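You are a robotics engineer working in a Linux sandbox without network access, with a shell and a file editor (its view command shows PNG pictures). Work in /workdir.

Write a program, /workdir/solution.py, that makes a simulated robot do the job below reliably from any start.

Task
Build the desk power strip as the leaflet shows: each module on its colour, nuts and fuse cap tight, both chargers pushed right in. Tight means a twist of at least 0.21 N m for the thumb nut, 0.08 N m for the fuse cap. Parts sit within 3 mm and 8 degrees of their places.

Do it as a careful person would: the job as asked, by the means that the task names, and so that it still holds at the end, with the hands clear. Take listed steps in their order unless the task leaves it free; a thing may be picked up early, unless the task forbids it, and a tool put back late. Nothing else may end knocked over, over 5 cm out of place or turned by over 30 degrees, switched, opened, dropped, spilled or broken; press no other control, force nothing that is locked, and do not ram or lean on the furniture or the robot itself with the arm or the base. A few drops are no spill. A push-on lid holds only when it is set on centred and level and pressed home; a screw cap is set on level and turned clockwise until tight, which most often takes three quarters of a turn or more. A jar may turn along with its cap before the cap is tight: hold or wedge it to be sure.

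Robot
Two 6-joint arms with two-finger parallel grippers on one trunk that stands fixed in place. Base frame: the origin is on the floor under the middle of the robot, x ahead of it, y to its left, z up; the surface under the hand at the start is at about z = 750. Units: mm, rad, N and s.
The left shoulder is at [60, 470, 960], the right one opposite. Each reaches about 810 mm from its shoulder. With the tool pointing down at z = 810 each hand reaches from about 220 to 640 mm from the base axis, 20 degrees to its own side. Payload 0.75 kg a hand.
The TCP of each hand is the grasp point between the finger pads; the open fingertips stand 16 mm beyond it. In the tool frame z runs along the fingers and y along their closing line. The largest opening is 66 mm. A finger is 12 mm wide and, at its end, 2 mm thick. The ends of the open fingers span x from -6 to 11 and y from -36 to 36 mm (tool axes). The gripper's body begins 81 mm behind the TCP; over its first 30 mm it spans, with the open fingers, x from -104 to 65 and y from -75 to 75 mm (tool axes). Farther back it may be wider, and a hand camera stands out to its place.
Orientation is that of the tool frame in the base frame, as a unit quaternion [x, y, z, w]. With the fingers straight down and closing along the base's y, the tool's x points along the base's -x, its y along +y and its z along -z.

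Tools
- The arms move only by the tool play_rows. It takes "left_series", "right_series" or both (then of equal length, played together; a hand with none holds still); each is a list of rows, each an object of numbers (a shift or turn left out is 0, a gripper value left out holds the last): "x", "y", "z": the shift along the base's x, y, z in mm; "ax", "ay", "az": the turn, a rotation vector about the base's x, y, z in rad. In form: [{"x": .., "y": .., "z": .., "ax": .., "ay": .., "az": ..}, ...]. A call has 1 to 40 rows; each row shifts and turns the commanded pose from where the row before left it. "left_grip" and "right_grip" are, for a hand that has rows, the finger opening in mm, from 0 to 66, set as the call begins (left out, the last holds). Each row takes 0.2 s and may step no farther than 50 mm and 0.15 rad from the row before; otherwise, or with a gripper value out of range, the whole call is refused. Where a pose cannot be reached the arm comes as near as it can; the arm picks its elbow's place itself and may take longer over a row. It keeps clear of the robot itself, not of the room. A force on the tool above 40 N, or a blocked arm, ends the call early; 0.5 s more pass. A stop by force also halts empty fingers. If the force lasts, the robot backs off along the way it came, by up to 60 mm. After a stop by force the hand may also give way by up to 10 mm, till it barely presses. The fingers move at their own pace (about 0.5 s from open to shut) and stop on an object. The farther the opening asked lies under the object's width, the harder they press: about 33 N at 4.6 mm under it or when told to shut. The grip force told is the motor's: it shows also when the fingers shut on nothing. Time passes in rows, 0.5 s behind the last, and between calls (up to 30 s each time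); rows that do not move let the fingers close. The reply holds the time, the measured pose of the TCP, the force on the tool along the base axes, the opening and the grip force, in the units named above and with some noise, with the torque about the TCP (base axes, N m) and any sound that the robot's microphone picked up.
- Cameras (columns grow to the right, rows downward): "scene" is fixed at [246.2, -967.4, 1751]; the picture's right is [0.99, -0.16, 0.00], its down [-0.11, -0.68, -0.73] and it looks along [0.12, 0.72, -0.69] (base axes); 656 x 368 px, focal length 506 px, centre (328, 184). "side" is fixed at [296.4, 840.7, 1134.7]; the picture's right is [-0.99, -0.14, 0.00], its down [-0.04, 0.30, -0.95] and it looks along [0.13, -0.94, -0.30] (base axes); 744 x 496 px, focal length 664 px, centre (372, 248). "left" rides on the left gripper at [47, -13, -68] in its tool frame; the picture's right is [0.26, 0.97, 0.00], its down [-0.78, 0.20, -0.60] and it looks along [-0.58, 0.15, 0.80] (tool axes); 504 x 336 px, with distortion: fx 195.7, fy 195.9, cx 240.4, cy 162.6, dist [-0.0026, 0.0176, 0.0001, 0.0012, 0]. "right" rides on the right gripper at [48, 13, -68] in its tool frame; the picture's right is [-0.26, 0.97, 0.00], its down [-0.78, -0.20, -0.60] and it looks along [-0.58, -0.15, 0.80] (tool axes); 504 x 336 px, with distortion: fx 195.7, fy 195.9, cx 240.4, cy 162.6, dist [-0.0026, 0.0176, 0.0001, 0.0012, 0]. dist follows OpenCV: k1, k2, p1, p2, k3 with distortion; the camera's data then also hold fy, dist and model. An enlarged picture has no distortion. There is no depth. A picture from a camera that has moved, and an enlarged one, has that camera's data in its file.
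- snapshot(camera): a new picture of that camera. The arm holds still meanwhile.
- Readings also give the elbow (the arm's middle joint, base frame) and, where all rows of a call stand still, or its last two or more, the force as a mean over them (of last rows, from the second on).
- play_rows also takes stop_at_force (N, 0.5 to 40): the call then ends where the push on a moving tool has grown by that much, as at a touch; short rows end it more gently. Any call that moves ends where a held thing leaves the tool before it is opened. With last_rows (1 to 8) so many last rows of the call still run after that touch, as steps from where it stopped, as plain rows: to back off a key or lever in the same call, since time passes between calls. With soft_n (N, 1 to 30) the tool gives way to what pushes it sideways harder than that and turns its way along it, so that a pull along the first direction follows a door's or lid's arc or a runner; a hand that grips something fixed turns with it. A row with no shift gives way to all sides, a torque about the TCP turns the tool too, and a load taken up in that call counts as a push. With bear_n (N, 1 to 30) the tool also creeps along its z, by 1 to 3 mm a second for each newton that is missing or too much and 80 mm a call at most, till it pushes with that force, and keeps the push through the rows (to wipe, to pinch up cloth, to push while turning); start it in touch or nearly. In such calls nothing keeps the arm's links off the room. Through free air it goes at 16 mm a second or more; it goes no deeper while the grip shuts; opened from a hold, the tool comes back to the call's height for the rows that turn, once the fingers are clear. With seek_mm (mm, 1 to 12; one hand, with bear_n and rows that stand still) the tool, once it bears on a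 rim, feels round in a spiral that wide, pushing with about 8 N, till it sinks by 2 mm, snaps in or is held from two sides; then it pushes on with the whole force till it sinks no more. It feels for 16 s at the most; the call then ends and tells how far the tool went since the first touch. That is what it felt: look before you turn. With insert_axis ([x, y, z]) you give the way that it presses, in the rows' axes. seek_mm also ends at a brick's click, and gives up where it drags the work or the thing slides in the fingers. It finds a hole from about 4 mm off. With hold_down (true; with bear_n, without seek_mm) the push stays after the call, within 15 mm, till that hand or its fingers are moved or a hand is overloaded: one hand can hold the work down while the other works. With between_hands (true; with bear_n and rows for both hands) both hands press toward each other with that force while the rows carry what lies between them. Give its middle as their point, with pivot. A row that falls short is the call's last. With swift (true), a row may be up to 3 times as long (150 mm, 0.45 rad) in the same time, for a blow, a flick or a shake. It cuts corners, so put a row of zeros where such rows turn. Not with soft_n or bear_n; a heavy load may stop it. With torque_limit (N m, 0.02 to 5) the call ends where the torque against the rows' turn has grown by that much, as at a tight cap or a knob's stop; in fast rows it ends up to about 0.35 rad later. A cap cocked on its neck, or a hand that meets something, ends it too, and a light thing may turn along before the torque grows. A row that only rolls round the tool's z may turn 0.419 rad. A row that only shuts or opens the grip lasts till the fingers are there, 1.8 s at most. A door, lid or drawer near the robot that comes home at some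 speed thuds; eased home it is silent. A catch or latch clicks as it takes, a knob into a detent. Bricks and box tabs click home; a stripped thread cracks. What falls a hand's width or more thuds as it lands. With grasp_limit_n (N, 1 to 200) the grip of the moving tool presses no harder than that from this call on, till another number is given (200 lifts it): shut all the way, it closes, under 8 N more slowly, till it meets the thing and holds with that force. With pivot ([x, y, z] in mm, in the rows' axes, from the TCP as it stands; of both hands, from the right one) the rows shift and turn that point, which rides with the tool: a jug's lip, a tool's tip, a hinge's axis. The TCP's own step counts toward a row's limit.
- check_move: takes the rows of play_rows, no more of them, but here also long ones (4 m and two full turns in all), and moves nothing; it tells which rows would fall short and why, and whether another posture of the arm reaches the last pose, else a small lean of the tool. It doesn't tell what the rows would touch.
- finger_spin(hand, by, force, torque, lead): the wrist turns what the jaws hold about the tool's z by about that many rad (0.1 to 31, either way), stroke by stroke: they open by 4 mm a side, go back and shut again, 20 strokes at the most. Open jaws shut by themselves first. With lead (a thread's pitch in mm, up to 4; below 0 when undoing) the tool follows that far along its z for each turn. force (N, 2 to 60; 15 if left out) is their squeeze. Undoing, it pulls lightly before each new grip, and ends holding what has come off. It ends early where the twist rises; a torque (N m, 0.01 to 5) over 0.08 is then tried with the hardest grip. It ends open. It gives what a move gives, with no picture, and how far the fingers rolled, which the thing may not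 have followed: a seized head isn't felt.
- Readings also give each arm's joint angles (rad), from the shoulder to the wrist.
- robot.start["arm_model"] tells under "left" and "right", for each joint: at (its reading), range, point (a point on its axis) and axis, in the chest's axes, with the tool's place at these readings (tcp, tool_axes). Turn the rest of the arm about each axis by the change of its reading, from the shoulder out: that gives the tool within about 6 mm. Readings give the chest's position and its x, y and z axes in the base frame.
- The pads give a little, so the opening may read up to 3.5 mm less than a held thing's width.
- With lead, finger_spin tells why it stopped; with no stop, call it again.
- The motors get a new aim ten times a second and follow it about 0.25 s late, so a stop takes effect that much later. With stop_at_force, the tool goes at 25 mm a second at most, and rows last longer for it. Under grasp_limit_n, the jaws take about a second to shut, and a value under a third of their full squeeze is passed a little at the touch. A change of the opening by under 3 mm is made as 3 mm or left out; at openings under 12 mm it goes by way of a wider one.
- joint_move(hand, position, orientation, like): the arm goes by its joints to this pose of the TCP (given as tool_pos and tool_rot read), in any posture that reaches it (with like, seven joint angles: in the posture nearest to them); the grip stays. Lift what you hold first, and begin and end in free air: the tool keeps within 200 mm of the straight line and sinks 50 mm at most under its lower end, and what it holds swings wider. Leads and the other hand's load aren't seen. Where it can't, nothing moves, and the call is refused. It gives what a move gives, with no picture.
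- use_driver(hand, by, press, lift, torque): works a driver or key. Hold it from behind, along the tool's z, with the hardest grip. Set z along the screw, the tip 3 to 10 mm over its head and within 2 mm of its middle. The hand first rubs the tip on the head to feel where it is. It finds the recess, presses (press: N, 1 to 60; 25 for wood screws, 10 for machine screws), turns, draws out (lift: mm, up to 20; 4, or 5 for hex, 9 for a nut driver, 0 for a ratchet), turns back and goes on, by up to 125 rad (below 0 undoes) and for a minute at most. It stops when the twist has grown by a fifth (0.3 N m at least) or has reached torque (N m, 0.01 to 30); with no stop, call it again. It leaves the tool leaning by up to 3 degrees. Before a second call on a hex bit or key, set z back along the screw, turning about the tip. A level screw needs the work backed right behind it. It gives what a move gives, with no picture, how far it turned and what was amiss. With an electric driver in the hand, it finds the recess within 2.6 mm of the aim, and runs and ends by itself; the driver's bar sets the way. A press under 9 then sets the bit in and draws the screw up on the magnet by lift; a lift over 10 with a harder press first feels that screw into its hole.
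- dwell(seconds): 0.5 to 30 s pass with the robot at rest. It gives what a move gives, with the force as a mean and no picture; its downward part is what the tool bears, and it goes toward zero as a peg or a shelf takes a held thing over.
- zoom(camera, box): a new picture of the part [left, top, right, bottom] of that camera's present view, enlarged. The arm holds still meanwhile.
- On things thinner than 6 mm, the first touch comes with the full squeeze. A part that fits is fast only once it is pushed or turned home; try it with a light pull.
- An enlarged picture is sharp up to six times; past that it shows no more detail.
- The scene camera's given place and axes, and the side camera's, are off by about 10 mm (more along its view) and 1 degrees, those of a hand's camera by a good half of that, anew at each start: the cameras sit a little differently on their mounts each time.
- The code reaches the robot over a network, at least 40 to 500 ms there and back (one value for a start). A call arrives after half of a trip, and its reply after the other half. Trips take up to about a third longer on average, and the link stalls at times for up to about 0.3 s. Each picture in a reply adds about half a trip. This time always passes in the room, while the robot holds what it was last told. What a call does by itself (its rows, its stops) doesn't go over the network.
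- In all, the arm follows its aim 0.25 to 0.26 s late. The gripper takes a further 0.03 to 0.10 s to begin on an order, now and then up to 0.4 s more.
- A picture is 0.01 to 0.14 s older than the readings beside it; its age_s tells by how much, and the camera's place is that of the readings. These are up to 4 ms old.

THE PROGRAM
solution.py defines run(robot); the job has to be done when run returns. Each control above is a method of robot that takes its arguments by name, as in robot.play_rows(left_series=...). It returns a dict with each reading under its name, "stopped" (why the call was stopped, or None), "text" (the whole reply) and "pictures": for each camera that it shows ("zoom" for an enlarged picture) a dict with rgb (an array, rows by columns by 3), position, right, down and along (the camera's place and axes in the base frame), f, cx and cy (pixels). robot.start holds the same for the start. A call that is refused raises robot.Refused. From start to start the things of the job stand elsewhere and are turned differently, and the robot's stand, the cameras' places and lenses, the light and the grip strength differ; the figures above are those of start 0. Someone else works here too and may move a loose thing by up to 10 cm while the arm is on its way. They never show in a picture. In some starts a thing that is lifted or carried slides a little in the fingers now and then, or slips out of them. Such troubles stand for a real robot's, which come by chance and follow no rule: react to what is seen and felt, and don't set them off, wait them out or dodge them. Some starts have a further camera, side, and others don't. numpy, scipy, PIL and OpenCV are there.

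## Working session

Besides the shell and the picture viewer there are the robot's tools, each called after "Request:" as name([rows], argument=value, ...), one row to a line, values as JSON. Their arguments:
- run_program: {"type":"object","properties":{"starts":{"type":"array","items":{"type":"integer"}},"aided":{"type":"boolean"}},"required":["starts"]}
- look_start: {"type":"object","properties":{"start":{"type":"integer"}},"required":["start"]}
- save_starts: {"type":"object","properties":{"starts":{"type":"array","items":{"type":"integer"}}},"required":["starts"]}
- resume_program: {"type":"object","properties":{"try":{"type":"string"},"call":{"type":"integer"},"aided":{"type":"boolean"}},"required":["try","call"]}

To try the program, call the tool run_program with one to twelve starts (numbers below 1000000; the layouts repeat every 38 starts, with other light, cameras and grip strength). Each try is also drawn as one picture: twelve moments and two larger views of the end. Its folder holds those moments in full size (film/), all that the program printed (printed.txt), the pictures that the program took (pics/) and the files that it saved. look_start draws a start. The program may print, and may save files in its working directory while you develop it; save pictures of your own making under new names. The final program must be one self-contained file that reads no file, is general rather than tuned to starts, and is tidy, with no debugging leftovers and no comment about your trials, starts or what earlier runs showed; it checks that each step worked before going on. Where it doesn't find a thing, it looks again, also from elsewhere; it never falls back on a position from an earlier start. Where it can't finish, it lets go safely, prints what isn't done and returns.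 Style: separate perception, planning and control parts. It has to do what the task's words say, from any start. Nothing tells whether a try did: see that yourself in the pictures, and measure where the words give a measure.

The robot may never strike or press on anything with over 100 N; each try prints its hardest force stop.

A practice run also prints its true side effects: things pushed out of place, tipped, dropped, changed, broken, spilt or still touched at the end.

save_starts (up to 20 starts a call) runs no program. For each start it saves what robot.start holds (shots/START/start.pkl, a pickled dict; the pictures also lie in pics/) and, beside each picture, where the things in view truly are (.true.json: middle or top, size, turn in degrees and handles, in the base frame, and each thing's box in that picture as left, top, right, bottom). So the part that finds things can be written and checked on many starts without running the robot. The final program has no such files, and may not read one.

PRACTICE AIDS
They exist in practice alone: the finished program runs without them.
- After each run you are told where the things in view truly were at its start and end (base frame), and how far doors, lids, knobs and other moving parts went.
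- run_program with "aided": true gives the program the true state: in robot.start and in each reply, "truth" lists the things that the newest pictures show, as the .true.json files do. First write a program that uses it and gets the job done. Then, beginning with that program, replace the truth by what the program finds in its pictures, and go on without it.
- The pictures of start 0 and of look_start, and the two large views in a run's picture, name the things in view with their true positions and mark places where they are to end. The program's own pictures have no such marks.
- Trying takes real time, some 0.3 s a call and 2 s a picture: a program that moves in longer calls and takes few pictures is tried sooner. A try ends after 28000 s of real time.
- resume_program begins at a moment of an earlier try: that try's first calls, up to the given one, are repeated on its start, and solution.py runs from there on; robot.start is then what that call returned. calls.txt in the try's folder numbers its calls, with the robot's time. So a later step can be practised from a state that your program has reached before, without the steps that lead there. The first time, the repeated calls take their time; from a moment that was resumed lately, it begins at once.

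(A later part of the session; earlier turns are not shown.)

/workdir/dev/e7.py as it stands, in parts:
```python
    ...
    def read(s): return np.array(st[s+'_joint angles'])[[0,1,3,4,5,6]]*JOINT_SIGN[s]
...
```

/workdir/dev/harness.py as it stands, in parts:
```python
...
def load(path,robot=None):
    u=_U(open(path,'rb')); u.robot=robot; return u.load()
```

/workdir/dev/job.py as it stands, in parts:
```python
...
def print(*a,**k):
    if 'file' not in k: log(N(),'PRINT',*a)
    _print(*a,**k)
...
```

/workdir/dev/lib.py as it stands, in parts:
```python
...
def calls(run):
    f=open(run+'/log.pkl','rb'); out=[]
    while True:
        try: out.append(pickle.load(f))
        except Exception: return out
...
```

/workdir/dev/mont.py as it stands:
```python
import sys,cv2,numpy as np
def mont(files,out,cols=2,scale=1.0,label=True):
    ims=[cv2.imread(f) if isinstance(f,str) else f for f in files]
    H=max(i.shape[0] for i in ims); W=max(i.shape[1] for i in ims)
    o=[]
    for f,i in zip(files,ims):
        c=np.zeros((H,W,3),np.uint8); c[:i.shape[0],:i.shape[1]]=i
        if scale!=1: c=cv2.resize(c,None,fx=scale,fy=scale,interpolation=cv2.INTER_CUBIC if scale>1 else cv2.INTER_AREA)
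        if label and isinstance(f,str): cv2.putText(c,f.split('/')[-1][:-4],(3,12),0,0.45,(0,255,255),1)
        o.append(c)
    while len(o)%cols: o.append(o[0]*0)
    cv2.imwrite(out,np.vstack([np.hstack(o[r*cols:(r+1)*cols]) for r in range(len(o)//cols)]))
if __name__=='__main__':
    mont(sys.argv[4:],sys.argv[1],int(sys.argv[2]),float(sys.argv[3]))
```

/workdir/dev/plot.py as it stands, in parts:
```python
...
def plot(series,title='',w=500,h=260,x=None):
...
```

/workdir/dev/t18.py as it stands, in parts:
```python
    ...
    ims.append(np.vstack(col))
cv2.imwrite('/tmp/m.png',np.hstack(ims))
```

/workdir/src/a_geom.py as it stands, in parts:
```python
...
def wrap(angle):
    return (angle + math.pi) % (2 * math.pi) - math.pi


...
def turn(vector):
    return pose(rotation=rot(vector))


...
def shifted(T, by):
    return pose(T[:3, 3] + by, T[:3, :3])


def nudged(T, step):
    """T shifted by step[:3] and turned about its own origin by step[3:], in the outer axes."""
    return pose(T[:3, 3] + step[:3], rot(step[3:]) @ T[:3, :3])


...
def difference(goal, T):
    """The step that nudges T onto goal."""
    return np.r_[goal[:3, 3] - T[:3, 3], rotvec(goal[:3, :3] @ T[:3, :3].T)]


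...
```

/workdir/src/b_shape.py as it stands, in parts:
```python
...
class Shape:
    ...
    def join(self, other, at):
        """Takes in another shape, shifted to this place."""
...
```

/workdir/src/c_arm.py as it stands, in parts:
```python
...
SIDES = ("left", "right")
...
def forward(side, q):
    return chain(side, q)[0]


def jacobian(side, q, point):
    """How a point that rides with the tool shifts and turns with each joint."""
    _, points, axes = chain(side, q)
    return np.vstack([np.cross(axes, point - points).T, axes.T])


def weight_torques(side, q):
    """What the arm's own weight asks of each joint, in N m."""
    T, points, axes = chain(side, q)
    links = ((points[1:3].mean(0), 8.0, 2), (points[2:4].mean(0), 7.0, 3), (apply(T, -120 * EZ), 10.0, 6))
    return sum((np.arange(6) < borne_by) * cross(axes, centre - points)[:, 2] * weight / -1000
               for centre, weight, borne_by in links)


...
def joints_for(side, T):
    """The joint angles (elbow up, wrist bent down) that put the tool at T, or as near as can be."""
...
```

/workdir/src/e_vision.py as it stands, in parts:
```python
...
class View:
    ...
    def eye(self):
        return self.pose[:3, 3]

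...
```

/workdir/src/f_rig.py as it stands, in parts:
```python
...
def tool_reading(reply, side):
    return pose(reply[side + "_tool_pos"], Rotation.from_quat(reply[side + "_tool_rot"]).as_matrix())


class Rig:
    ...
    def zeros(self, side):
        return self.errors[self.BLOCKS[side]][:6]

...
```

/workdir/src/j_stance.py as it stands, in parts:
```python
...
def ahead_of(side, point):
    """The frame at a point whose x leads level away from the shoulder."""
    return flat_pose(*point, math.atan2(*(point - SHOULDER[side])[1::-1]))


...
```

```bash
cd /workdir; cat > dev/show.py <<'E'
exec(open('/workdir/dev/lib.py').read())
run,a,b=sys.argv[1],int(sys.argv[2]),int(sys.argv[3]); sides=sys.argv[4:] or SIDES
for e in calls('runs/'+run):
    if a<=e['n']<=b:
        c=e['call']; A=c[1]; s=''
        for side in SIDES:
            if side+'_series' in A:
                r=A[side+'_series']; s+=f"{side} {len(r)} rows {np.array([[x.get(k,0) for k in ('x','y','z','ax','ay','az')] for x in r]).sum(0).round(2)}"
        print(e['n'],c[0][:4],s,{k:v for k,v in A.items() if 'series' not in k and k!='box'}, (e.get('stopped') or '')[:90])
        for side in sides:
            if side+'_tool_pos' in e and side+'_series' in A: print('     ',e[side+'_tool_pos'],'F',e[side+'_ft_force'],'o',e[side+'_opening'],'q',e[side+'_joint angles'],'t',e['time_s'])
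        extra=[l for l in e.get('text','').split('\n') if any(w in l for w in ('short','heard','reach','could not','felt','went'))]
        if extra: print('      ',extra)
E
OMP_NUM_THREADS=1 python3 dev/show.py 032_start49 333 348; cat src/c_arm.py
```

```text
333 play right 2 rows [0. 0. 0. 0. 0. 0.] {'right_grip': 38.0} 
      [338.9, -489.9, 1009.0] F [1.8, 0.1, 1.6] o 38.9 q [-0.08, -0.251, 0.0, 2.011, 0.012, 1.374, -0.061] t 564.3
334 play right 34 rows [ 198.09  321.22 -129.2    -0.05   -0.04    3.34] {} 
      [535.7, -171.1, 876.7] F [-18.8, -11.8, -1.5] o 38.9 q [0.557, 0.848, 0.0, 0.848, 0.012, 1.445, -2.752] t 571.9
335 zoom  {'camera': 'right'} 
336 play right 5 rows [ -1.07  -3.06 -36.96  -0.     0.     0.01] {} 
      [534.2, -172.1, 844.1] F [3.1, 2.3, 4.1] o 38.9 q [0.557, 0.857, 0.0, 0.941, 0.012, 1.333, -2.766] t 574.1
337 play right 2 rows [  3.9    0.54 -10.77   0.    -0.    -0.01] {} 
      [534.0, -172.7, 828.6] F [-16.4, -10.0, 1.1] o 38.9 q [0.557, 0.888, 0.0, 0.935, 0.012, 1.326, -2.77] t 575.2
338 play right 5 rows [ 4.46  2.14 17.98  0.02 -0.03 -0.01] {} 
      [536.6, -172.5, 829.4] F [6.7, 4.4, -4.9] o 38.9 q [0.553, 0.888, 0.0, 0.932, 0.012, 1.316, -2.766] t 576.9
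339 play right 3 rows [0. 0. 0. 0. 0. 0.] {'right_grip': 0.0} 
      [537.4, -171.6, 830.1] F [12.2, 8.1, 0.0] o 27.1 q [0.553, 0.887, 0.0, 0.932, 0.012, 1.314, -2.766] t 578.5
340 play right 40 rows [-1.8  -0.39 -2.83  0.13  0.15 -4.09] {'torque_limit': 0.1} 
      [540.1, -169.9, 843.5] F [-4.1, -2.2, 0.4] o 27.1 q [0.552, 0.883, 0.0, 0.892, 0.023, 1.351, 1.325] t 588.8
341 play right 16 rows [-0.14 -0.09 -1.16  0.04  0.04 -1.31] {'torque_limit': 0.1} 
      [542.8, -173.9, 840.4] F [9.3, 5.0, 2.2] o 27.1 q [0.543, 0.878, 0.0, 0.915, 0.019, 1.325, 2.637] t 593.9
342 play right 1 rows [ 4.78 -0.86  6.37  0.01 -0.01 -0.  ] {} 
      [543.7, -172.8, 844.1] F [-14.6, -6.9, -2.2] o 27.1 q [0.543, 0.878, 0.0, 0.902, 0.023, 1.335, 2.637] t 594.8
343 play right 2 rows [0. 0. 0. 0. 0. 0.] {'right_grip': 38.0} 
      [544.2, -173.0, 844.5] F [1.4, 1.3, -0.2] o 38.0 q [0.543, 0.878, 0.0, 0.901, 0.019, 1.335, 2.637] t 596.8
344 play right 40 rows [ -8.26   0.97 -20.25  -0.06  -0.05   4.1 ] {} 
      [535.1, -169.2, 822.9] F [15.3, 9.8, -0.5] o 38.0 q [0.564, 0.911, 0.0, 0.909, 0.003, 1.332, -1.436] t 605.5
345 play right 16 rows [ 0.    0.    0.   -0.01 -0.02  1.32] {} 
      [536.1, -173.4, 818.0] F [21.7, 13.7, -1.7] o 38.0 q [0.553, 0.908, 0.0, 0.932, 0.012, 1.307, -2.768] t 609.4
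346 play right 3 rows [ 0.35  1.65 16.26  0.01 -0.02 -0.  ] {} 
      [535.7, -173.4, 827.7] F [6.8, 3.1, -6.0] o 38.0 q [0.553, 0.89, 0.0, 0.934, 0.014, 1.321, -2.768] t 610.7
347 play right 1 rows [ 0.35  1.4   2.62  0.   -0.01 -0.  ] {} 
      [536.4, -172.6, 832.0] F [14.0, 8.1, -5.1] o 38.0 q [0.553, 0.883, 0.0, 0.932, 0.014, 1.321, -2.766] t 611.6
348 play right 3 rows [0. 0. 0. 0. 0. 0.] {'right_grip': 0.0} 
      [539.9, -177.2, 832.8] F [16.7, 8.0, -5.2] o 18.2 q [0.546, 0.881, 0.0, 0.934, 0.002, 1.319, -2.761] t 613.1


# ======================================================================================
# The arms' kinematics.
# ======================================================================================

SIDES = ("left", "right")
SHOULDER = {"left": np.array([60.0, 470.0, 960.0]), "right": np.array([60.0, -470.0, 960.0])}
OTHER = {"left": "right", "right": "left"}
OUTWARD = {"left": 1, "right": -1}
JOINT_LOW = np.array([-3.054, -1.815, 0.2, -3.054, -1.83, -3.054])
JOINT_HIGH = np.array([3.054, 1.222, 3.107, 3.054, 2.2, 3.054])
EASY_LOW = np.array([-2.9, -1.65, 0.4, -2.0, 0.25, -2.88])
EASY_HIGH = np.array([2.9, 1.18, 2.9, 2.0, 2.03, 2.88])
ELBOW = np.array([59.55, 0.0, 300.0])
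FOREARM, HAND = 300.0, 199.7
UPPER_ARM, ELBOW_BEND = math.hypot(ELBOW[0], ELBOW[2]), math.atan2(ELBOW[0], ELBOW[2])
LEAST_STRETCH, MOST_STRETCH = 230.0, 593.0


def chain(side, q):
    """The tool's pose at the joint angles q, a point on each joint's axis, and the axes."""
    waist = about_z(q[0])
    upper = waist @ about_y(q[1])
    fore = upper @ about_y(q[2]) @ about_z(q[3])
    hand = fore @ about_y(q[4]) @ about_z(q[5])
    elbow = SHOULDER[side] + upper @ ELBOW
    wrist = elbow + FOREARM * fore[:, 2]
    points = np.array([SHOULDER[side], SHOULDER[side], elbow, wrist, wrist, wrist])
    axes = np.array([EZ, waist[:, 1], waist[:, 1], fore[:, 2], fore[:, 1], hand[:, 2]])
    return pose(wrist + HAND * hand[:, 2], hand), points, axes


def forward(side, q):
    return chain(side, q)[0]


def jacobian(side, q, point):
    """How a point that rides with the tool shifts and turns with each joint."""
    _, points, axes = chain(side, q)
    return np.vstack([np.cross(axes, point - points).T, axes.T])


def weight_torques(side, q):
    """What the arm's own weight asks of each joint, in N m."""
    T, points, axes = chain(side, q)
    links = ((points[1:3].mean(0), 8.0, 2), (points[2:4].mean(0), 7.0, 3), (apply(T, -120 * EZ), 10.0, 6))
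    return sum((np.arange(6) < borne_by) * cross(axes, centre - points)[:, 2] * weight / -1000
               for centre, weight, borne_by in links)


def wrist_from_shoulder(side, T):
    return T[..., :3, 3] - HAND * T[..., :3, 2] - SHOULDER[side]


def joints_for(side, T):
    """The joint angles (elbow up, wrist bent down) that put the tool at T, or as near as can be."""
    x, y, z = np.moveaxis(wrist_from_shoulder(side, T), -1, 0)
    cosine = (x * x + y * y + z * z - UPPER_ARM ** 2 - FOREARM ** 2) / (2 * UPPER_ARM * FOREARM)
    bend, waist = np.arccos(np.clip(cosine, -1, 1)), np.arctan2(y, x)
    lift = np.arctan2(np.hypot(x, y), z) - np.arctan2(FOREARM * np.sin(bend), UPPER_ARM + FOREARM * np.cos(bend))
    cw, sw, cp, sp = np.cos(waist), np.sin(waist), np.cos(lift + bend), np.sin(lift + bend)
    forearm = np.stack([cw * cp, sw * cp, -sp, -sw, cw, 0 * cw, cw * sp, sw * sp, cp], -1)
    R = forearm.reshape(T.shape[:-2] + (3, 3)) @ T[..., :3, :3]
    return np.stack([waist, lift - ELBOW_BEND, bend + ELBOW_BEND, np.arctan2(R[..., 1, 2], R[..., 0, 2]),
                     np.arccos(np.clip(R[..., 2, 2], -1, 1)), np.arctan2(R[..., 2, 1], -R[..., 2, 0])], -1)


def strain(side, T, spare=0.0):
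    """How awkward these poses of the tool are for an arm; infinite where it doesn't get there with ease."""
    q, far = joints_for(side, T), np.linalg.norm(wrist_from_shoulder(side, T), axis=-1)
    easy = (((q > EASY_LOW) & (q < EASY_HIGH - spare / 300)).all(-1)
            & (far > LEAST_STRETCH) & (far < MOST_STRETCH - spare))
    cost = (0.25 * q[..., 3] ** 2 + np.maximum(0.6 - q[..., 4], 0) + 0.02 * q[..., 5] ** 2
            + (np.maximum(far - 550, 0) / 60) ** 2 + (np.maximum(q[..., 1] - 1.05, 0) / 0.2) ** 2)
    return np.where(easy, cost, np.inf)


def drawn_in(side, T, spare=10.0):
    """The pose, shifted level toward the shoulder as far as it takes to be within reach."""
    wrist = wrist_from_shoulder(side, T)
    most = math.sqrt(max((MOST_STRETCH - spare) ** 2 - wrist[2] ** 2, 1.0))
    return shifted(T, np.r_[wrist[:2], 0] * min(0.0, most / norm(wrist[:2]) - 1))
```

```bash
cd /workdir; cat > dev/t30.py <<'E'
exec(open('/workdir/dev/lib.py').read())
def series(run):
    L=calls(run); out={s:[] for s in SIDES}; cmd={s:None for s in SIDES}; seg={s:0 for s in SIDES}
    for e in L:
        A=e['call'][1]
        for s in SIDES:
            if s+'_tool_pos' not in e: continue
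            T=tool_reading(e,s)
            if s+'_series' in A:
                if cmd[s] is None or e.get('stopped') or 'bear_n' in A:
                    cmd[s]=T.copy(); seg[s]+=1; continue
                for r in A[s+'_series']: cmd[s]=nudged(cmd[s],np.array([r.get(k,0) for k in ('x','y','z','ax','ay','az')]))
                q=joints_for(s,T); qc=joints_for(s,cmd[s]); J=jacobian(s,q,T[:3,3]); J[:3]/=1000
                tau=J.T@np.r_[e[s+'_ft_force'],e[s+'_wrist_torque']]
                out[s].append(np.r_[e['n'],seg[s],wrap(qc-q),tau,weight_torques(s,q),q,qc,len(A[s+'_series'])])
    return {s:np.array(v) for s,v in out.items()}
if __name__=='__main__':
  D={}
  for run in sorted(glob.glob('runs/032_*')):
    S=series(run); D[run]=S
    for s,X in S.items():
        row=[]
        for j in range(6):
            segs=np.unique(X[:,1]); Z=(X[:,1:2]==segs).astype(float)
            A=np.c_[X[:,8+j],X[:,14+j],Z]; y=X[:,2+j]*1e3
            w=np.ones(len(y))
            for _ in range(5):
                c=np.linalg.lstsq(A*w[:,None],y*w,rcond=None)[0]; r=y-A@c; w=1/np.sqrt(1+(r/3)**2)
            c0=np.linalg.lstsq(A[:,1:],y,rcond=None)[0]; r0=y-A[:,1:]@c0
            row.append('%6.1f %5.1f %4.1f/%4.1f'%(c[0],c[1],1.48*np.median(abs(r)),1.48*np.median(abs(r0))))
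        print(run[-2:],s[0],'|'.join(row))
  pickle.dump(D,open('/tmp/D.pkl','wb'))
E
OMP_NUM_THREADS=1 python3 dev/t30.py
```

```text
39 l   -0.7  -0.0  4.6/ 5.0|  -5.1  -1.1 11.9/17.5|  -1.5   4.3 17.0/18.7| -12.3   9.1 17.7/18.4|  -1.1  -3.6 14.4/16.0| -59.4  -0.0 13.9/15.3
39 r   -1.7  -0.0  2.5/ 3.3|  -0.4  -0.3 15.5/17.0|  -0.9  -0.3 14.1/14.8|  -7.9   5.8  3.7/ 4.3|   0.1  -6.3  9.2/ 9.8|-114.1   0.0  6.8/ 7.0
40 l   -1.7   0.0  4.2/ 5.0|  -4.5  -0.2 12.5/19.0|  -3.5   4.6 14.5/18.4| -10.4  -1.6  7.5/ 8.9|   2.1  20.5 14.8/18.2| -60.3   0.0  9.4/10.2
40 r   -1.3  -0.0  5.7/ 7.1|  -5.1  -1.4 10.9/16.4|  -3.4   0.2 15.6/21.2|   8.2 -38.4 18.2/19.0|   0.6 -28.5 18.5/21.8|  -0.4   0.0 16.2/18.5
43 l   -2.5   0.0  3.9/ 4.4|  -4.6  -0.1 11.1/16.1|  -2.6   8.0 21.8/24.4|  -2.0 -27.3  7.5/ 7.8|   1.1 -37.5 21.0/21.5| -54.9  -0.0  9.4/ 8.8
43 r   -0.2   0.0  5.5/ 5.7|  -6.5   0.8 11.9/20.2|  -3.2  -5.3 18.7/25.8| -15.4 -14.5 15.9/17.9|  -0.6 -28.7 20.4/25.5| -56.6  -0.0 12.8/14.2
49 l   -1.0   0.0  6.2/ 6.2|  -4.8  -1.2 13.7/21.1|  -0.7   8.5 21.0/23.8|  -6.5 -90.3 10.9/12.7|  -0.7 -23.5 21.7/24.1| -87.9   0.0 13.6/19.2
49 r   -1.5   0.0  5.1/ 5.7|  -4.5  -1.3 19.4/19.8|  -1.4   1.1 20.9/24.2| -16.6  12.4 11.4/13.9|  -0.7  64.4 20.9/23.2|  -5.9   0.0  9.6/ 9.4
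50 l   -3.6  -0.0  9.8/ 9.5|  -5.2  -4.4 18.6/23.5|  -3.2  26.5 19.9/22.7|   4.9 -47.7 22.7/25.1|   2.0 -121.7 20.7/24.1| -66.7  -0.0 20.7/23.5
50 r    3.4   0.0  5.2/ 8.6|  -6.6  -0.9  6.9/20.0|  -1.9 131.5 14.4/16.8| -11.0  -1.4 30.6/28.5|   1.2 -194.3  5.4/21.9| -23.3  -0.0 22.2/23.0
51 l   -0.5   0.0  3.7/ 4.3|  -5.2  -2.7 13.8/22.4|  -1.9   4.3 22.7/26.1|  -9.3  -3.2 10.4/13.1|  -0.1 -20.9 16.4/21.9| -63.6   0.0 10.9/13.4
51 r    0.2  -0.0  3.0/ 3.5|  -4.7  -1.3 17.7/23.2|  -2.0  -4.8 24.0/30.7|  -5.1  -1.5  6.8/ 9.5|  -0.1  58.2 24.2/28.2| -60.3   0.0  7.4/ 9.6
52 l   -0.0   0.0  5.8/ 7.3|  -6.4   0.1 10.8/25.2|  -1.1 -23.9 19.4/28.0|   0.1 -103.5  7.1/15.1|  -1.6  83.6 19.6/35.5| -76.5   0.0 16.8/19.2
52 r    0.2   0.0  4.1/ 4.4|  -5.4  -0.1 10.2/16.2|  -1.9  43.3 19.7/19.1|  -9.4  40.7 10.2/10.7|  -1.9  -5.5 14.7/23.0|  77.7   0.0 12.7/11.8
54 l    0.1   0.0  6.0/ 6.8|  -4.6  -0.6 14.0/22.3|  -2.8  -1.4 19.9/28.6|  -5.8 -14.4 23.3/25.7|   1.1   2.9 25.8/30.9| -90.8  -0.0 18.1/24.3
54 r   -0.9   0.0  4.5/ 4.5|  -1.8  -0.5 16.0/18.6|  -1.4  -2.6 14.4/16.1|  -7.4  24.9  5.5/ 5.8|   0.5  -9.7 10.4/10.9|-123.5   0.0 11.8/15.4
61 l   -1.2  -0.0  5.0/ 5.8|  -5.3  -0.6 15.6/20.7|  -1.9  22.7 23.9/25.4|  -2.1 -41.3 10.4/15.5|   0.7 -77.5 18.3/24.4| -51.9  -0.0 10.9/11.6
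61 r   -0.0   0.0  4.9/ 5.6|  -6.4  -1.7 19.1/25.4|   0.5  -7.8 34.7/34.2|  -5.0   1.8 10.2/12.0|  -3.1  71.6 40.5/45.2| -26.4  -0.0 11.4/11.3
65 l   -1.3   0.0  3.6/ 4.2|  -0.5  -1.6 15.4/16.9|  -1.3  12.3 17.4/17.8|  -5.1 -21.1  7.3/ 7.9|   0.1 -23.2 13.6/14.1| -43.1   0.0  6.0/ 7.7
65 r    0.7  -0.0  6.7/ 7.4|  -5.0  -1.4 14.2/19.8|  -2.6  -2.8 19.6/21.0|  -1.5  -2.8 15.5/20.6|  -0.5  31.7 18.6/23.1| -21.8  -0.0 10.5/18.3
73 l   -0.9   0.0  4.5/ 6.1|  -4.8  -1.8 18.4/25.4|  -1.5  10.8 17.5/24.2|  -8.0 -58.9 10.7/15.9|   0.9  -4.6 17.8/24.8| -75.4   0.0 13.0/15.0
73 r   -0.1   0.0  3.9/ 4.5|  -4.2  -0.1 16.3/19.2|  -1.5 -17.4 16.4/22.6|  -3.9  12.8  7.5/11.4|  -0.3  20.1 13.1/18.5| -94.6   0.0  8.2/ 9.7
74 l    0.3  -0.0  4.8/ 5.1|  -4.4  -2.2 13.9/19.9|  -2.2   4.4 19.6/27.3|  -6.6 -76.6 24.2/27.6|  -0.2  13.0 21.9/27.7| -48.0  -0.0 16.7/19.2
74 r    0.1   0.0  4.8/ 4.9|  -4.0  -1.0 18.4/23.0|  -1.1  31.0 30.1/31.7|  -5.5   2.6  9.7/13.0|  -0.6  43.0 30.9/32.4| -49.5   0.0 10.1/11.3
```

```bash
cd /workdir; cat > /tmp/a.py <<'E'
exec(open('/workdir/dev/lib.py').read())
D=pickle.load(open('/tmp/D.pkl','rb'))
X=D['runs/032_start49']['right']
for r in X:
    if 296<=r[0]<=349: print(int(r[0]),int(r[1]),'rows',int(r[-1]),'e',(r[2:8]*1e3).round(0),'tau',r[8:14].round(1))
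import matplotlib; matplotlib.use('Agg'); import matplotlib.pyplot as plt
f,ax=plt.subplots(2,3,figsize=(15,8))
for run,S in D.items():
    for s,X in S.items():
        d=np.diff(X,axis=0); ok=(d[:,1]==0)&(np.abs(d[:,20:25]).max(1)<0.15)
        for j in range(6): ax.flat[j].plot(d[ok,8+j],d[ok,2+j]*1e3,'.',ms=1.5)
for j in range(6): ax.flat[j].set_ylim(-50,50); ax.flat[j].set_title('j%d'%(j+1)); ax.flat[j].grid()
plt.tight_layout(); plt.savefig('/tmp/m.png',dpi=90)
E
OMP_NUM_THREADS=1 python3 /tmp/a.py
```

```text
296 3 rows 11 e [ 10.  14.  -7. -25.  -6.  19.] tau [-0.1  1.7  5.   0.   3.4  0. ]
298 3 rows 3 e [ 10.  18.   0. -14. -11.  12.] tau [-0.2 -2.1 -1.3 -0.1 -0.  -0. ]
300 3 rows 2 e [  9.  17.   4. -12. -17.   9.] tau [-0.5 -1.6 -1.  -0.2  0.1  0. ]
301 3 rows 2 e [  9.  12.  11. -10. -24.   5.] tau [-0.1 -1.4 -0.1 -0.1  0.7 -0. ]
302 3 rows 3 e [  9.  13.   6. -14. -18.  14.] tau [-0.1 -4.1 -3.6 -0.1 -1.1 -0. ]
303 3 rows 6 e [  8. -24.   2. -15. -11.  11.] tau [-0.4  3.2  0.5 -0.  -1.1  0.1]
304 3 rows 2 e [  7. -20.  -6. -17.  -7.   9.] tau [ 0.4  3.8  1.9 -0.  -0.2 -0. ]
306 3 rows 8 e [  1.  -2.  15.  -7. -11.   1.] tau [ 0.5  3.3  6.   0.2  4.3 -0. ]
311 3 rows 6 e [ -0.   9.  12.  -6. -11.   1.] tau [ 0.1 -2.4 -2.4 -0.1 -0.9 -0.1]
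314 3 rows 2 e [  0.   6.  23.  -5. -23.   8.] tau [ 0.1 -1.5 -1.2 -0.  -0.3 -0. ]
317 3 rows 2 e [  1. -29.  22.  -8. -18.  -0.] tau [ 0.3 -0.4 -5.3  0.1 -4.7 -0. ]
318 3 rows 1 e [  3. -26.  17.  -8. -13.  -0.] tau [-0.3 -0.6 -5.7  0.1 -4.9  0. ]
319 3 rows 10 e [ 4. 11.  6. -8. -7.  4.] tau [ 0.2 -1.6 -1.   0.   0.  -0. ]
320 3 rows 1 e [  5.  13.  -0.  -7. -12.   8.] tau [ 0.2  0.1  2.7 -0.1  2.7 -0. ]
323 3 rows 3 e [  5.  11.   2.  -5. -14.   8.] tau [-0.2 -2.1 -2.9  0.  -1.5  0. ]
324 3 rows 6 e [  4. -31.   9.  -7.  -9.   2.] tau [-0.5  3.8  1.8 -0.3 -0.3 -0. ]
325 3 rows 3 e [  4. -34.  16.  -7. -13.   1.] tau [-0.2  3.2  1.4 -0.1 -0.5 -0. ]
327 3 rows 14 e [  0.  -6.  35. -15. -31.   1.] tau [-0.1 -0.1 -3.2 -0.1 -1.8  0. ]
333 3 rows 2 e [  2.  -4.  30. -17. -30.   3.] tau [ 0.1 -0.1 -0.7 -0.  -0.1 -0. ]
334 3 rows 34 e [  -1.  -48.  107.    6. -107.  -17.] tau [ 0.   2.4  5.4 -0.   4.1 -0. ]
336 3 rows 5 e [ -5. -27.  83.   7. -90. -16.] tau [ 0.1 -2.4 -1.9  0.1 -0.4  0. ]
337 3 rows 2 e [ -7. -31.  76.   7. -98. -11.] tau [0.1 2.3 5.3 0.  4.2 0. ]
338 3 rows 5 e [ -6. -64.  80.   8. -97. -11.] tau [ 0.1  2.  -0.5  0.1 -1.3 -0. ]
339 3 rows 3 e [ -7. -66.  87.   7. -98.  -9.] tau [ 0.2 -1.7 -3.8  0.1 -2.7  0. ]
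340 3 rows 40 e [-10.  -2.  19.  19. -18. -14.] tau [ 0.2  0.2  1.   0.1  0.9 -0. ]
341 3 rows 16 e [ -4. -35.  76.  26. -74. -19.] tau [-0.3 -2.6 -3.5 -0.  -2.2 -0. ]
342 3 rows 1 e [-12. -37.  70.  32. -76. -28.] tau [1.  2.8 4.6 0.2 2.9 0. ]
343 3 rows 2 e [-11. -38.  74.  32. -79. -26.] tau [ 0.2  0.1 -0.3  0.2 -0.2 -0. ]
344 3 rows 40 e [  3. -42.  76. -26. -76.   0.] tau [ 0.  -1.9 -4.5  0.1 -3.3  0. ]
345 3 rows 16 e [ -0. -55.  85.   6. -88. -14.] tau [ 0.1 -2.3 -6.3  0.  -4.8  0. ]
346 3 rows 3 e [  3. -70.  92.   2. -97.  -7.] tau [-0.6  2.  -0.6 -0.1 -1.8  0. ]
347 3 rows 1 e [   5.  -71.   99.    0. -107.   -5.] tau [-0.3  1.1 -2.6 -0.  -2.9  0. ]
348 3 rows 3 e [  11.  -69.   99.   11. -104.  -11.] tau [-1.   1.  -3.1 -0.4 -3.3 -0. ]Traceback (most recent call last):
  File "/tmp/a.py", line 6, in <module>
    import matplotlib; matplotlib.use('Agg'); import matplotlib.pyplot as plt
    ^^^^^^^^^^^^^^^^^
ModuleNotFoundError: No module named 'matplotlib'
```

```bash
cd /workdir; cat > dev/t31.py <<'E'
exec(open('/workdir/dev/lib.py').read())
D=pickle.load(open('/tmp/D.pkl','rb'))
def design(s,X):
    """e_true = e + Jinv @ [dp; R drot]"""
    M=[]
    for r in X:
        q=r[26:32]; T=forward(s,q); Ji=np.linalg.inv(jacobian(s,q,T[:3,3]))
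        M.append(np.c_[Ji[:,:3],Ji[:,3:]@T[:3,:3]])
    return np.array(M)
for run,S in D.items():
    for s,X in S.items():
        X=X[(X[:,24]>0.45)&(X[:,22]>0.6)]
        segs=[g for g in np.unique(X[:,1]) if (X[:,1]==g).sum()>=12]; X=X[np.isin(X[:,1],segs)]
        M=design(s,X); n=len(X); A=np.zeros((n,6,6*len(segs)+12))
        for k,g in enumerate(segs): A[X[:,1]==g,:,6*k:6*k+6]=-M[X[:,1]==g]
        for j in range(6): A[:,j,-12+j]=X[:,8+j]; A[:,j,-6+j]=X[:,14+j]
        y=X[:,2:8]; A=A.reshape(-1,A.shape[2]); y=y.ravel(); w=np.ones(len(y))
        for _ in range(5):
            c=np.linalg.lstsq(A*w[:,None],y*w,rcond=None)[0]; r=y-A@c; w=1/np.sqrt(1+(r/0.004)**2)
        r=r.reshape(-1,6)
        print(run[-2:],s[0],n,len(segs),'c',(c[-12:-6]*1e3).round(1),'sag',(c[-5:-1]*1e3).round(1),'res',(1.48e3*np.median(abs(r),0)).round(1),'p95',(1e3*np.percentile(abs(r),95,axis=0)).round(0))
E
OMP_NUM_THREADS=1 python3 dev/t31.py
```

```text
39 l 352 8 c [ -0.7  -4.7  -1.7  -4.8  -0.6 -74.4] sag [-1.7 -2.2 -5.9 -4.6] res [ 2.6 10.4  7.7  3.5  5.7  5.3] p95 [ 5. 20. 20.  8. 14. 13.]
39 r 394 5 c [ -1.7  -0.7  -1.3  -4.6   0.5 -93.7] sag [ -1.7  -1.1 -12.8  -4.8] res [ 2.2 16.5 11.   3.1  6.4  5.6] p95 [ 5. 34. 25.  8. 14. 12.]
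40 l 263 6 c [ -0.4  -4.2  -2.5  -4.5   0.2 -94.6] sag [-1.6 -2.6 -5.8  1.8] res [ 2.5 10.3  5.7  3.3  4.6  5.6] p95 [ 5. 19. 15.  6. 15. 10.]
40 r 328 5 c [ -0.7  -5.9  -2.4  -4.3  -0.  -44.9] sag [-1.9 -2.8 -9.7 -3.8] res [2.7 6.7 5.  3.4 5.9 5.1] p95 [ 4. 20. 18.  7. 15. 14.]
43 l 267 4 c [ -1.4  -5.1  -2.3  -4.3   0.1 -55.3] sag [-1.9 -2.4 -2.7 -6.8] res [2.7 8.5 7.4 3.5 5.5 6.4] p95 [ 7. 23. 27.  7. 18. 16.]
43 r 284 5 c [  0.   -6.3  -2.   -5.7  -1.1 -89. ] sag [-2.  -2.4 -9.4 -1.2] res [2.8 8.  6.2 3.9 5.8 5.2] p95 [ 6. 19. 22. 11. 13. 14.]
49 l 282 3 c [ -0.4  -4.1  -2.3  -5.5   0.6 -97.1] sag [-1.  -4.4 -8.1 -2.3] res [ 2.4 12.5 14.8  3.9 11.4  8.1] p95 [ 6. 27. 34. 14. 23. 19.]
49 r 134 4 c [ -1.   -2.1  -1.8  -4.9  -0.1 -41.1] sag [ -1.4  -1.9 -11.  -13.2] res [ 3.6 17.4  6.5  3.3  5.6  4.5] p95 [ 9. 29. 15.  9. 12. 11.]
50 l 282 4 c [ -1.3  -5.5  -2.4  -5.1  -0.  -56.2] sag [ -2.   -2.6 -14.6  -7.6] res [ 2.7 10.6  7.1  3.4  5.2  5.9] p95 [ 6. 24. 28.  8. 14. 15.]
50 r 53 2 c [-1.6 -5.7 -2.  -5.5 -0.9  1.1] sag [ -2.1  -2.3 -11.7 -19.7] res [1.6 6.2 3.  2.2 3.3 2.9] p95 [ 5. 21. 15.  6. 13.  9.]
51 l 371 5 c [ -0.6  -5.5  -2.   -6.    0.  -32.1] sag [-1.7 -3.4 -5.1 -9.3] res [2.1 9.7 8.6 3.4 6.9 4.6] p95 [ 5. 26. 30.  8. 16. 13.]
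51 r 266 4 c [  0.2  -4.4  -1.8  -4.    0.1 -40.9] sag [ -1.6  -2.6 -10.1  -9.5] res [ 2.9 12.9  7.9  4.7  7.4  5.3] p95 [ 6. 28. 36.  9. 18. 13.]
52 l 179 3 c [  0.   -6.   -1.8  -0.1  -0.7 -11.9] sag [-2.6 -1.  -7.9 -8. ] res [3.2 9.  6.3 3.3 5.6 4.7] p95 [ 5. 22. 15.  8. 12. 13.]
52 r 67 1 c [  0.1  -2.7  -1.2   0.9  -1.1 -27.7] sag [ -1.3  -1.2  -6.5 -12.4] res [ 2.8 10.   7.1  4.1  6.   6.8] p95 [ 7. 24. 16.  7. 13. 12.]
54 l 382 6 c [  0.3  -5.1  -2.1  -4.4  -0.3 -48.9] sag [-2.1 -2.2 -3.7 -1.3] res [2.5 8.8 7.5 3.5 5.8 5.3] p95 [ 5. 27. 22.  8. 19. 14.]
54 r 395 4 c [ -0.6  -1.6  -1.4  -4.5   0.4 -51.5] sag [ -1.5  -2.1 -10.4  -3.3] res [ 3.2 15.3 10.2  3.4  7.2  5.5] p95 [ 7. 32. 22.  8. 14. 14.]
61 l 345 7 c [ -0.7  -5.8  -1.9  -7.    0.1 -96.9] sag [ -1.9  -2.5 -13.4  -0.2] res [2.4 9.6 7.9 3.5 5.4 6.2] p95 [ 6. 24. 19.  7. 15. 12.]
61 r 231 4 c [ -0.9  -4.9  -1.2  -5.5  -0.7 -89.5] sag [ -1.4  -2.3 -16.4 -16.9] res [ 2.9 12.7  8.   3.5  6.2  6.3] p95 [ 7. 26. 26.  9. 20. 12.]
65 l 368 5 c [ -0.6  -0.4  -1.4  -3.    0.1 -37.5] sag [ -1.3  -1.7 -12.3  -7.2] res [ 2.9 11.1  8.9  3.8  7.8  4.9] p95 [ 5. 32. 19.  7. 15. 11.]
65 r 331 7 c [ -0.7  -5.9  -2.2  -4.2   0.  -47.1] sag [-1.8 -2.6 -8.6 -4.1] res [2.  7.7 5.2 3.5 5.  5.4] p95 [ 4. 21. 23.  7. 16. 11.]
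73 l 354 11 c [ -0.1  -5.4  -1.5  -4.9  -0.4 -69.8] sag [ -2.   -2.1 -11.2 -13.2] res [ 2.4 12.   5.9  3.5  6.   5.7] p95 [ 4. 25. 19.  8. 15. 13.]
73 r 266 9 c [ -0.4  -3.8  -1.4  -4.8  -0.3 -75.4] sag [-1.7 -1.9 -3.9 -8.1] res [ 2.5 12.7  6.3  3.1  4.8  4.2] p95 [ 5. 24. 18.  6. 11. 10.]
74 l 313 5 c [ -0.1  -5.3  -2.2  -1.2  -0.4 -47.9] sag [-1.9 -2.4 -5.9 -6.7] res [2.6 9.2 6.1 3.2 6.  4.6] p95 [ 5. 20. 24.  8. 21. 11.]
74 r 230 4 c [ -0.   -4.7  -1.6  -5.3  -0.7 -63.5] sag [-2.  -1.9 -4.8 -6.9] res [ 1.8 13.8  9.   3.6  6.6  5.6] p95 [ 4. 33. 42.  9. 27. 12.]
```

```bash
cd /workdir; cat > dev/t32.py <<'E'
exec(open('/workdir/dev/lib.py').read())
SAG=np.array([0,-1.8,-2.3,-9,-6,0])*1e-3
def segments(run,s):
    L=calls(run); segs=[]; cmd=None
    for e in L:
        A=e['call'][1]
        if s+'_tool_pos' not in e or s+'_series' not in A: continue
        T=tool_reading(e,s); kind='start' if cmd is None else 'stop' if e.get('stopped') else 'seek' if 'seek_mm' in A else 'hold' if 'hold_down' in A else 'bear' if 'bear_n' in A else None
        if kind:
            if segs: segs[-1]['end']=cmd
            cmd=T.copy(); segs.append(dict(kind=kind,T0=T,rows=[],n=e['n'],why=(e.get('stopped') or '')[20:60])); continue
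        for r in A[s+'_series']: cmd=nudged(cmd,np.array([r.get(k,0) for k in ('x','y','z','ax','ay','az')]))
        q=joints_for(s,T); qc=joints_for(s,cmd)
        if q[4]>0.45 and q[2]>0.6:
            Ji=np.linalg.inv(jacobian(s,qc,cmd[:3,3])); segs[-1]['rows'].append((np.c_[Ji[:,:3],Ji[:,3:]@cmd[:3,:3]],SAG*weight_torques(s,q)-wrap(qc-q)))
    segs[-1]['end']=cmd
    W=1/np.array([3,12,8,4,6,6])
    for g in segs:
        g['d']=None
        if len(g['rows'])>=15:
            A=np.vstack([m*W[:,None] for m,_ in g['rows']]); y=np.concatenate([v*W for _,v in g['rows']]); g['d']=np.linalg.lstsq(A,y,rcond=None)[0]
    return segs
def fix(T,d): return shifted(T@turn(d[3:]),d[:3])
K=np.array([1,1,1,1e3,1e3,1e3]); out=collections.defaultdict(list)
for run in sorted(glob.glob('runs/03[12]_*')):
    for s in SIDES:
        S=segments(run,s)
        for k,g in enumerate(S):
            if g['d'] is None: continue
            C=fix(g['T0'],g['d']); q=joints_for(s,g['T0']); F=ahead_of(s,g['T0'][:3,3])[:3,:3]; B=np.kron(np.eye(2),F.T)
            a=B@difference(C,g['T0'])*K; b=B@difference(C,forward(s,q+SAG*weight_torques(s,q)))*K
            c=B@difference(C,fix(S[k-1]['end'],S[k-1]['d']))*K if k and S[k-1]['d'] is not None else np.full(6,np.nan)
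            out[g['kind']].append(np.r_[a,b,c])
for k,v in out.items():
    v=np.array(v); print(k,len(v))
    for name,x in zip(('vs measured','vs meas+sag','vs prev C'),np.split(v,3,1)):
        if np.isfinite(x).any(): print('   ',name,np.nanmedian(x,0).round(1),'sd',np.nanstd(x,0).round(1))
E
OMP_NUM_THREADS=1 python3 dev/t32.py
```

```text
start 36
    vs measured [  0.2  -0.1   5.4  -0.5 -20.3   1.5] sd [1.5 1.2 4.5 3.5 7.5 4.3]
    vs meas+sag [-1.6 -0.1 -0.2 -0.6 -4.2  1.5] sd [1.8 1.2 3.7 3.5 8.  4.3]
stop 91
    vs measured [  4.9  -0.1  12.1   0.1 -24.4   9.5] sd [ 0.9  0.7  2.7  2.1  3.2 10.2]
    vs meas+sag [ 0.2 -0.  -0.3  0.   1.2  9.5] sd [ 0.8  0.7  1.   2.1  2.4 10.2]
    vs prev C [  1.8   0.2  -2.5   1.2 -15.   -9.4] sd [  2.9   2.7   6.8  27.8  54.  974.1]
hold 42
    vs measured [ 1.5  0.5 -3.4  0.2 -5.8  0.6] sd [1.6 1.3 2.9 3.  5.8 3.6]
    vs meas+sag [ -3.5   0.5 -16.7   0.4  21.4   0.6] sd [1.7 1.3 4.9 3.  7.8 3.6]
    vs prev C [-0.3 -0.1 -8.7  0.5 -1.2 -2.6] sd [1.  0.7 3.8 2.3 2.3 4.9]
bear 9
    vs measured [  2.8  -0.2  -1.7   0.7 -15.7  -3.3] sd [1.5 1.1 6.2 6.5 6.  3.3]
    vs meas+sag [ -1.7  -0.  -15.6   1.2  11.6  -2.1] sd [1.2 1.  5.7 5.8 5.2 3.6]
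    vs prev C [ 12.1   3.1 -19.5  -0.   -1.5  -2.7] sd [2.6 1.8 1.4 2.  0.3 6.1]
seek 5
    vs measured [ 1.2  4.2  0.7  3.4 -4.5 19.4] sd [ 2.2  8.2  2.2  5.7 10.  14.9]
    vs meas+sag [ -3.9   4.1 -12.3   3.1  24.1  19.6] sd [ 2.4  8.1  2.2  5.2 10.2 14.8]
    vs prev C [ -3.4   4.2 -11.1   0.7  -0.7   3.4] sd [ 1.5  8.7  7.   2.1  1.4 16.6]
```

```bash
cd /workdir; cat > dev/t33.py <<'E'
src=open('/workdir/dev/t32.py').read(); exec(src[:src.index('K=np.array')])
def trace(run,s):
    S=segments(run,s); L=calls(run); k=-1; out=[]; cmd=None
    for e in L:
        A=e['call'][1]
        if s+'_tool_pos' not in e or s+'_series' not in A: continue
        T=tool_reading(e,s); q=joints_for(s,T)
        if k+1<len(S) and S[k+1]['n']==e['n']:
            k+=1; cmd=None if S[k]['d'] is None else fix(T,S[k]['d']); last=q; continue
        if cmd is None: continue
        aims=[joints_for(s,cmd)]
        for r in A[s+'_series']: cmd=nudged(cmd,np.array([r.get(x,0) for x in ('x','y','z','ax','ay','az')])); aims.append(joints_for(s,cmd))
        J=jacobian(s,q,T[:3,3]); J[:3]/=1000
        out.append(dict(n=e['n'],aims=np.array(aims),q=q,q0=last,g=weight_torques(s,q),tau=J.T@np.r_[e[s+'_ft_force'],e[s+'_wrist_torque']],F=np.array(e[s+'_ft_force']),z=T[2,3],opt=list(A),open=e[s+'_opening'])); last=q
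    return out
if __name__=='__main__':
  TR={(run[5:],s):trace(run,s) for run in sorted(glob.glob('runs/03[12]_*')) for s in SIDES}
  pickle.dump(TR,open('/tmp/TR.pkl','wb'))
  for key,tr in TR.items():
    if not key[0].startswith('032'): continue
    row=[]
    for j in (0,1,2,4):
        vals={1:[],-1:[]}
        for t in tr:
            a=t['aims'][:,j]; mv=t['q'][j]-t['q0'][j]
            if t['q'][4]<0.45 or abs(mv)<0.012 or len(a)<2: continue
            sg=np.sign(mv)
            if (np.diff(a)*sg>-1e-3).all() and (t['z']>850 or sg<0 or j!=1): vals[sg].append((a[-1]-t['q'][j]-SAG[j]*t['g'][j])*1e3)
        row.append(' '.join('%5.1f±%3.1f'%(np.median(v),1.48*np.median(abs(np.array(v)-np.median(v)))) for v in (vals[1],vals[-1])))
    print(key[0][-2:],key[1][0],' | '.join(row))
E
OMP_NUM_THREADS=1 python3 dev/t33.py
```

```text
39 l   0.7±1.9  -1.8±2.2 |   9.9±3.2 -19.6±6.7 |   5.6±6.6  -8.7±5.6 |   4.7±5.9  -1.2±5.1
39 r   1.1±1.8  -2.5±1.7 |  13.0±4.6 -19.9±6.5 |   7.6±8.0  -6.2±8.8 |   0.0±5.3  -2.8±5.4
40 l   2.0±2.9  -0.5±2.0 |  11.9±2.8 -16.4±5.8 |   5.8±6.7 -12.0±5.1 |   4.4±5.7  -0.5±4.9
40 r   2.0±1.3  -1.6±2.5 |  10.8±3.9 -17.1±5.7 |   4.1±5.5  -9.7±5.0 |   4.5±5.8  -2.3±4.0
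43 l   1.3±3.0  -0.7±2.4 |  13.9±7.5 -16.3±5.2 |   3.5±7.9 -13.6±7.2 |   5.1±5.7  -2.3±6.9
43 r   0.1±2.6  -2.3±3.0 |  10.0±5.7 -15.8±6.3 |   2.5±6.4  -9.2±7.9 |   5.5±5.1  -1.6±5.3
49 l   0.0±2.2  -1.7±3.4 |  10.7±7.1 -17.4±6.1 |   6.5±12.8  -9.3±19.9 |   4.4±12.3  -4.2±8.8
49 r   1.1±2.7  -3.3±3.9 |  11.1±3.4 -18.1±10.0 |   7.1±5.4  -8.5±8.8 |   3.3±5.6  -1.9±5.7
50 l   2.9±2.6  -1.3±2.1 |   7.2±2.8 -14.6±5.7 |   4.6±5.7  -8.5±8.6 |   5.0±5.3  -2.4±5.7
50 r   0.9±3.7  -1.6±3.6 |   9.1±7.0 -18.0±6.3 |   3.8±5.5  -6.2±7.7 |   6.1±8.1  -0.6±5.1
51 l   1.1±2.3  -0.2±1.7 |  17.2±5.4 -16.6±6.9 |   2.0±6.4 -13.7±9.2 |   5.2±4.5  -1.5±5.7
51 r   0.0±2.3  -2.4±3.6 |  13.5±5.3 -17.9±10.6 |   6.5±7.9 -11.2±9.0 |   4.4±6.0  -1.0±6.1
52 l   1.6±2.1  -1.6±1.8 |  11.8±3.8 -21.8±5.6 |   4.4±6.9  -8.9±9.2 |   3.7±6.1   0.6±6.5
52 r   0.5±1.8  -3.3±2.9 |   7.4±3.0 -15.3±8.7 |   5.5±7.3  -4.2±5.4 |   3.3±6.8  -2.6±6.5
54 l   2.1±1.5  -0.9±2.4 |  10.7±4.6 -19.2±5.5 |   3.3±6.6  -9.7±10.0 |   4.0±5.7  -0.9±6.6
54 r   1.0±2.0  -2.3±2.7 |  15.9±6.4 -19.0±7.7 |   3.6±8.1  -7.4±11.7 |   1.9±8.6   1.0±7.0
61 l   2.2±3.4  -2.6±2.6 |  12.0±4.7 -18.8±5.0 |   3.8±8.3  -8.1±9.2 |   3.9±4.3  -0.6±6.2
61 r   0.3±2.3  -2.2±2.8 |  19.9±6.5 -15.4±7.6 |   2.6±11.4 -12.0±13.9 |   6.2±5.7  -0.7±7.8
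65 l   1.9±2.6  -1.2±2.4 |  13.8±7.3 -21.2±7.1 |   6.9±5.8  -6.0±8.8 |   4.1±5.3  -2.8±7.6
65 r   0.2±2.0  -1.9±1.8 |   9.4±2.2 -19.1±4.7 |   3.8±5.5  -9.0±7.0 |   4.2±4.5  -0.8±4.5
73 l   1.0±1.8  -1.3±2.0 |  11.9±3.6 -19.0±5.0 |   4.7±6.7  -8.4±6.3 |   4.2±4.2  -1.9±5.7
73 r   1.2±2.0  -3.0±2.1 |   9.7±3.0 -17.6±6.1 |   6.9±5.3  -6.1±7.9 |   2.9±5.9  -1.6±5.1
74 l   2.2±1.7  -1.6±1.4 |  10.8±4.2 -17.0±4.6 |   1.7±7.4 -10.3±6.5 |   5.9±5.0  -0.6±6.1
74 r   0.7±1.3  -1.0±2.7 |  16.8±5.9 -20.2±6.2 |   3.2±8.3  -9.0±10.5 |   3.6±5.5  -1.1±6.2
```

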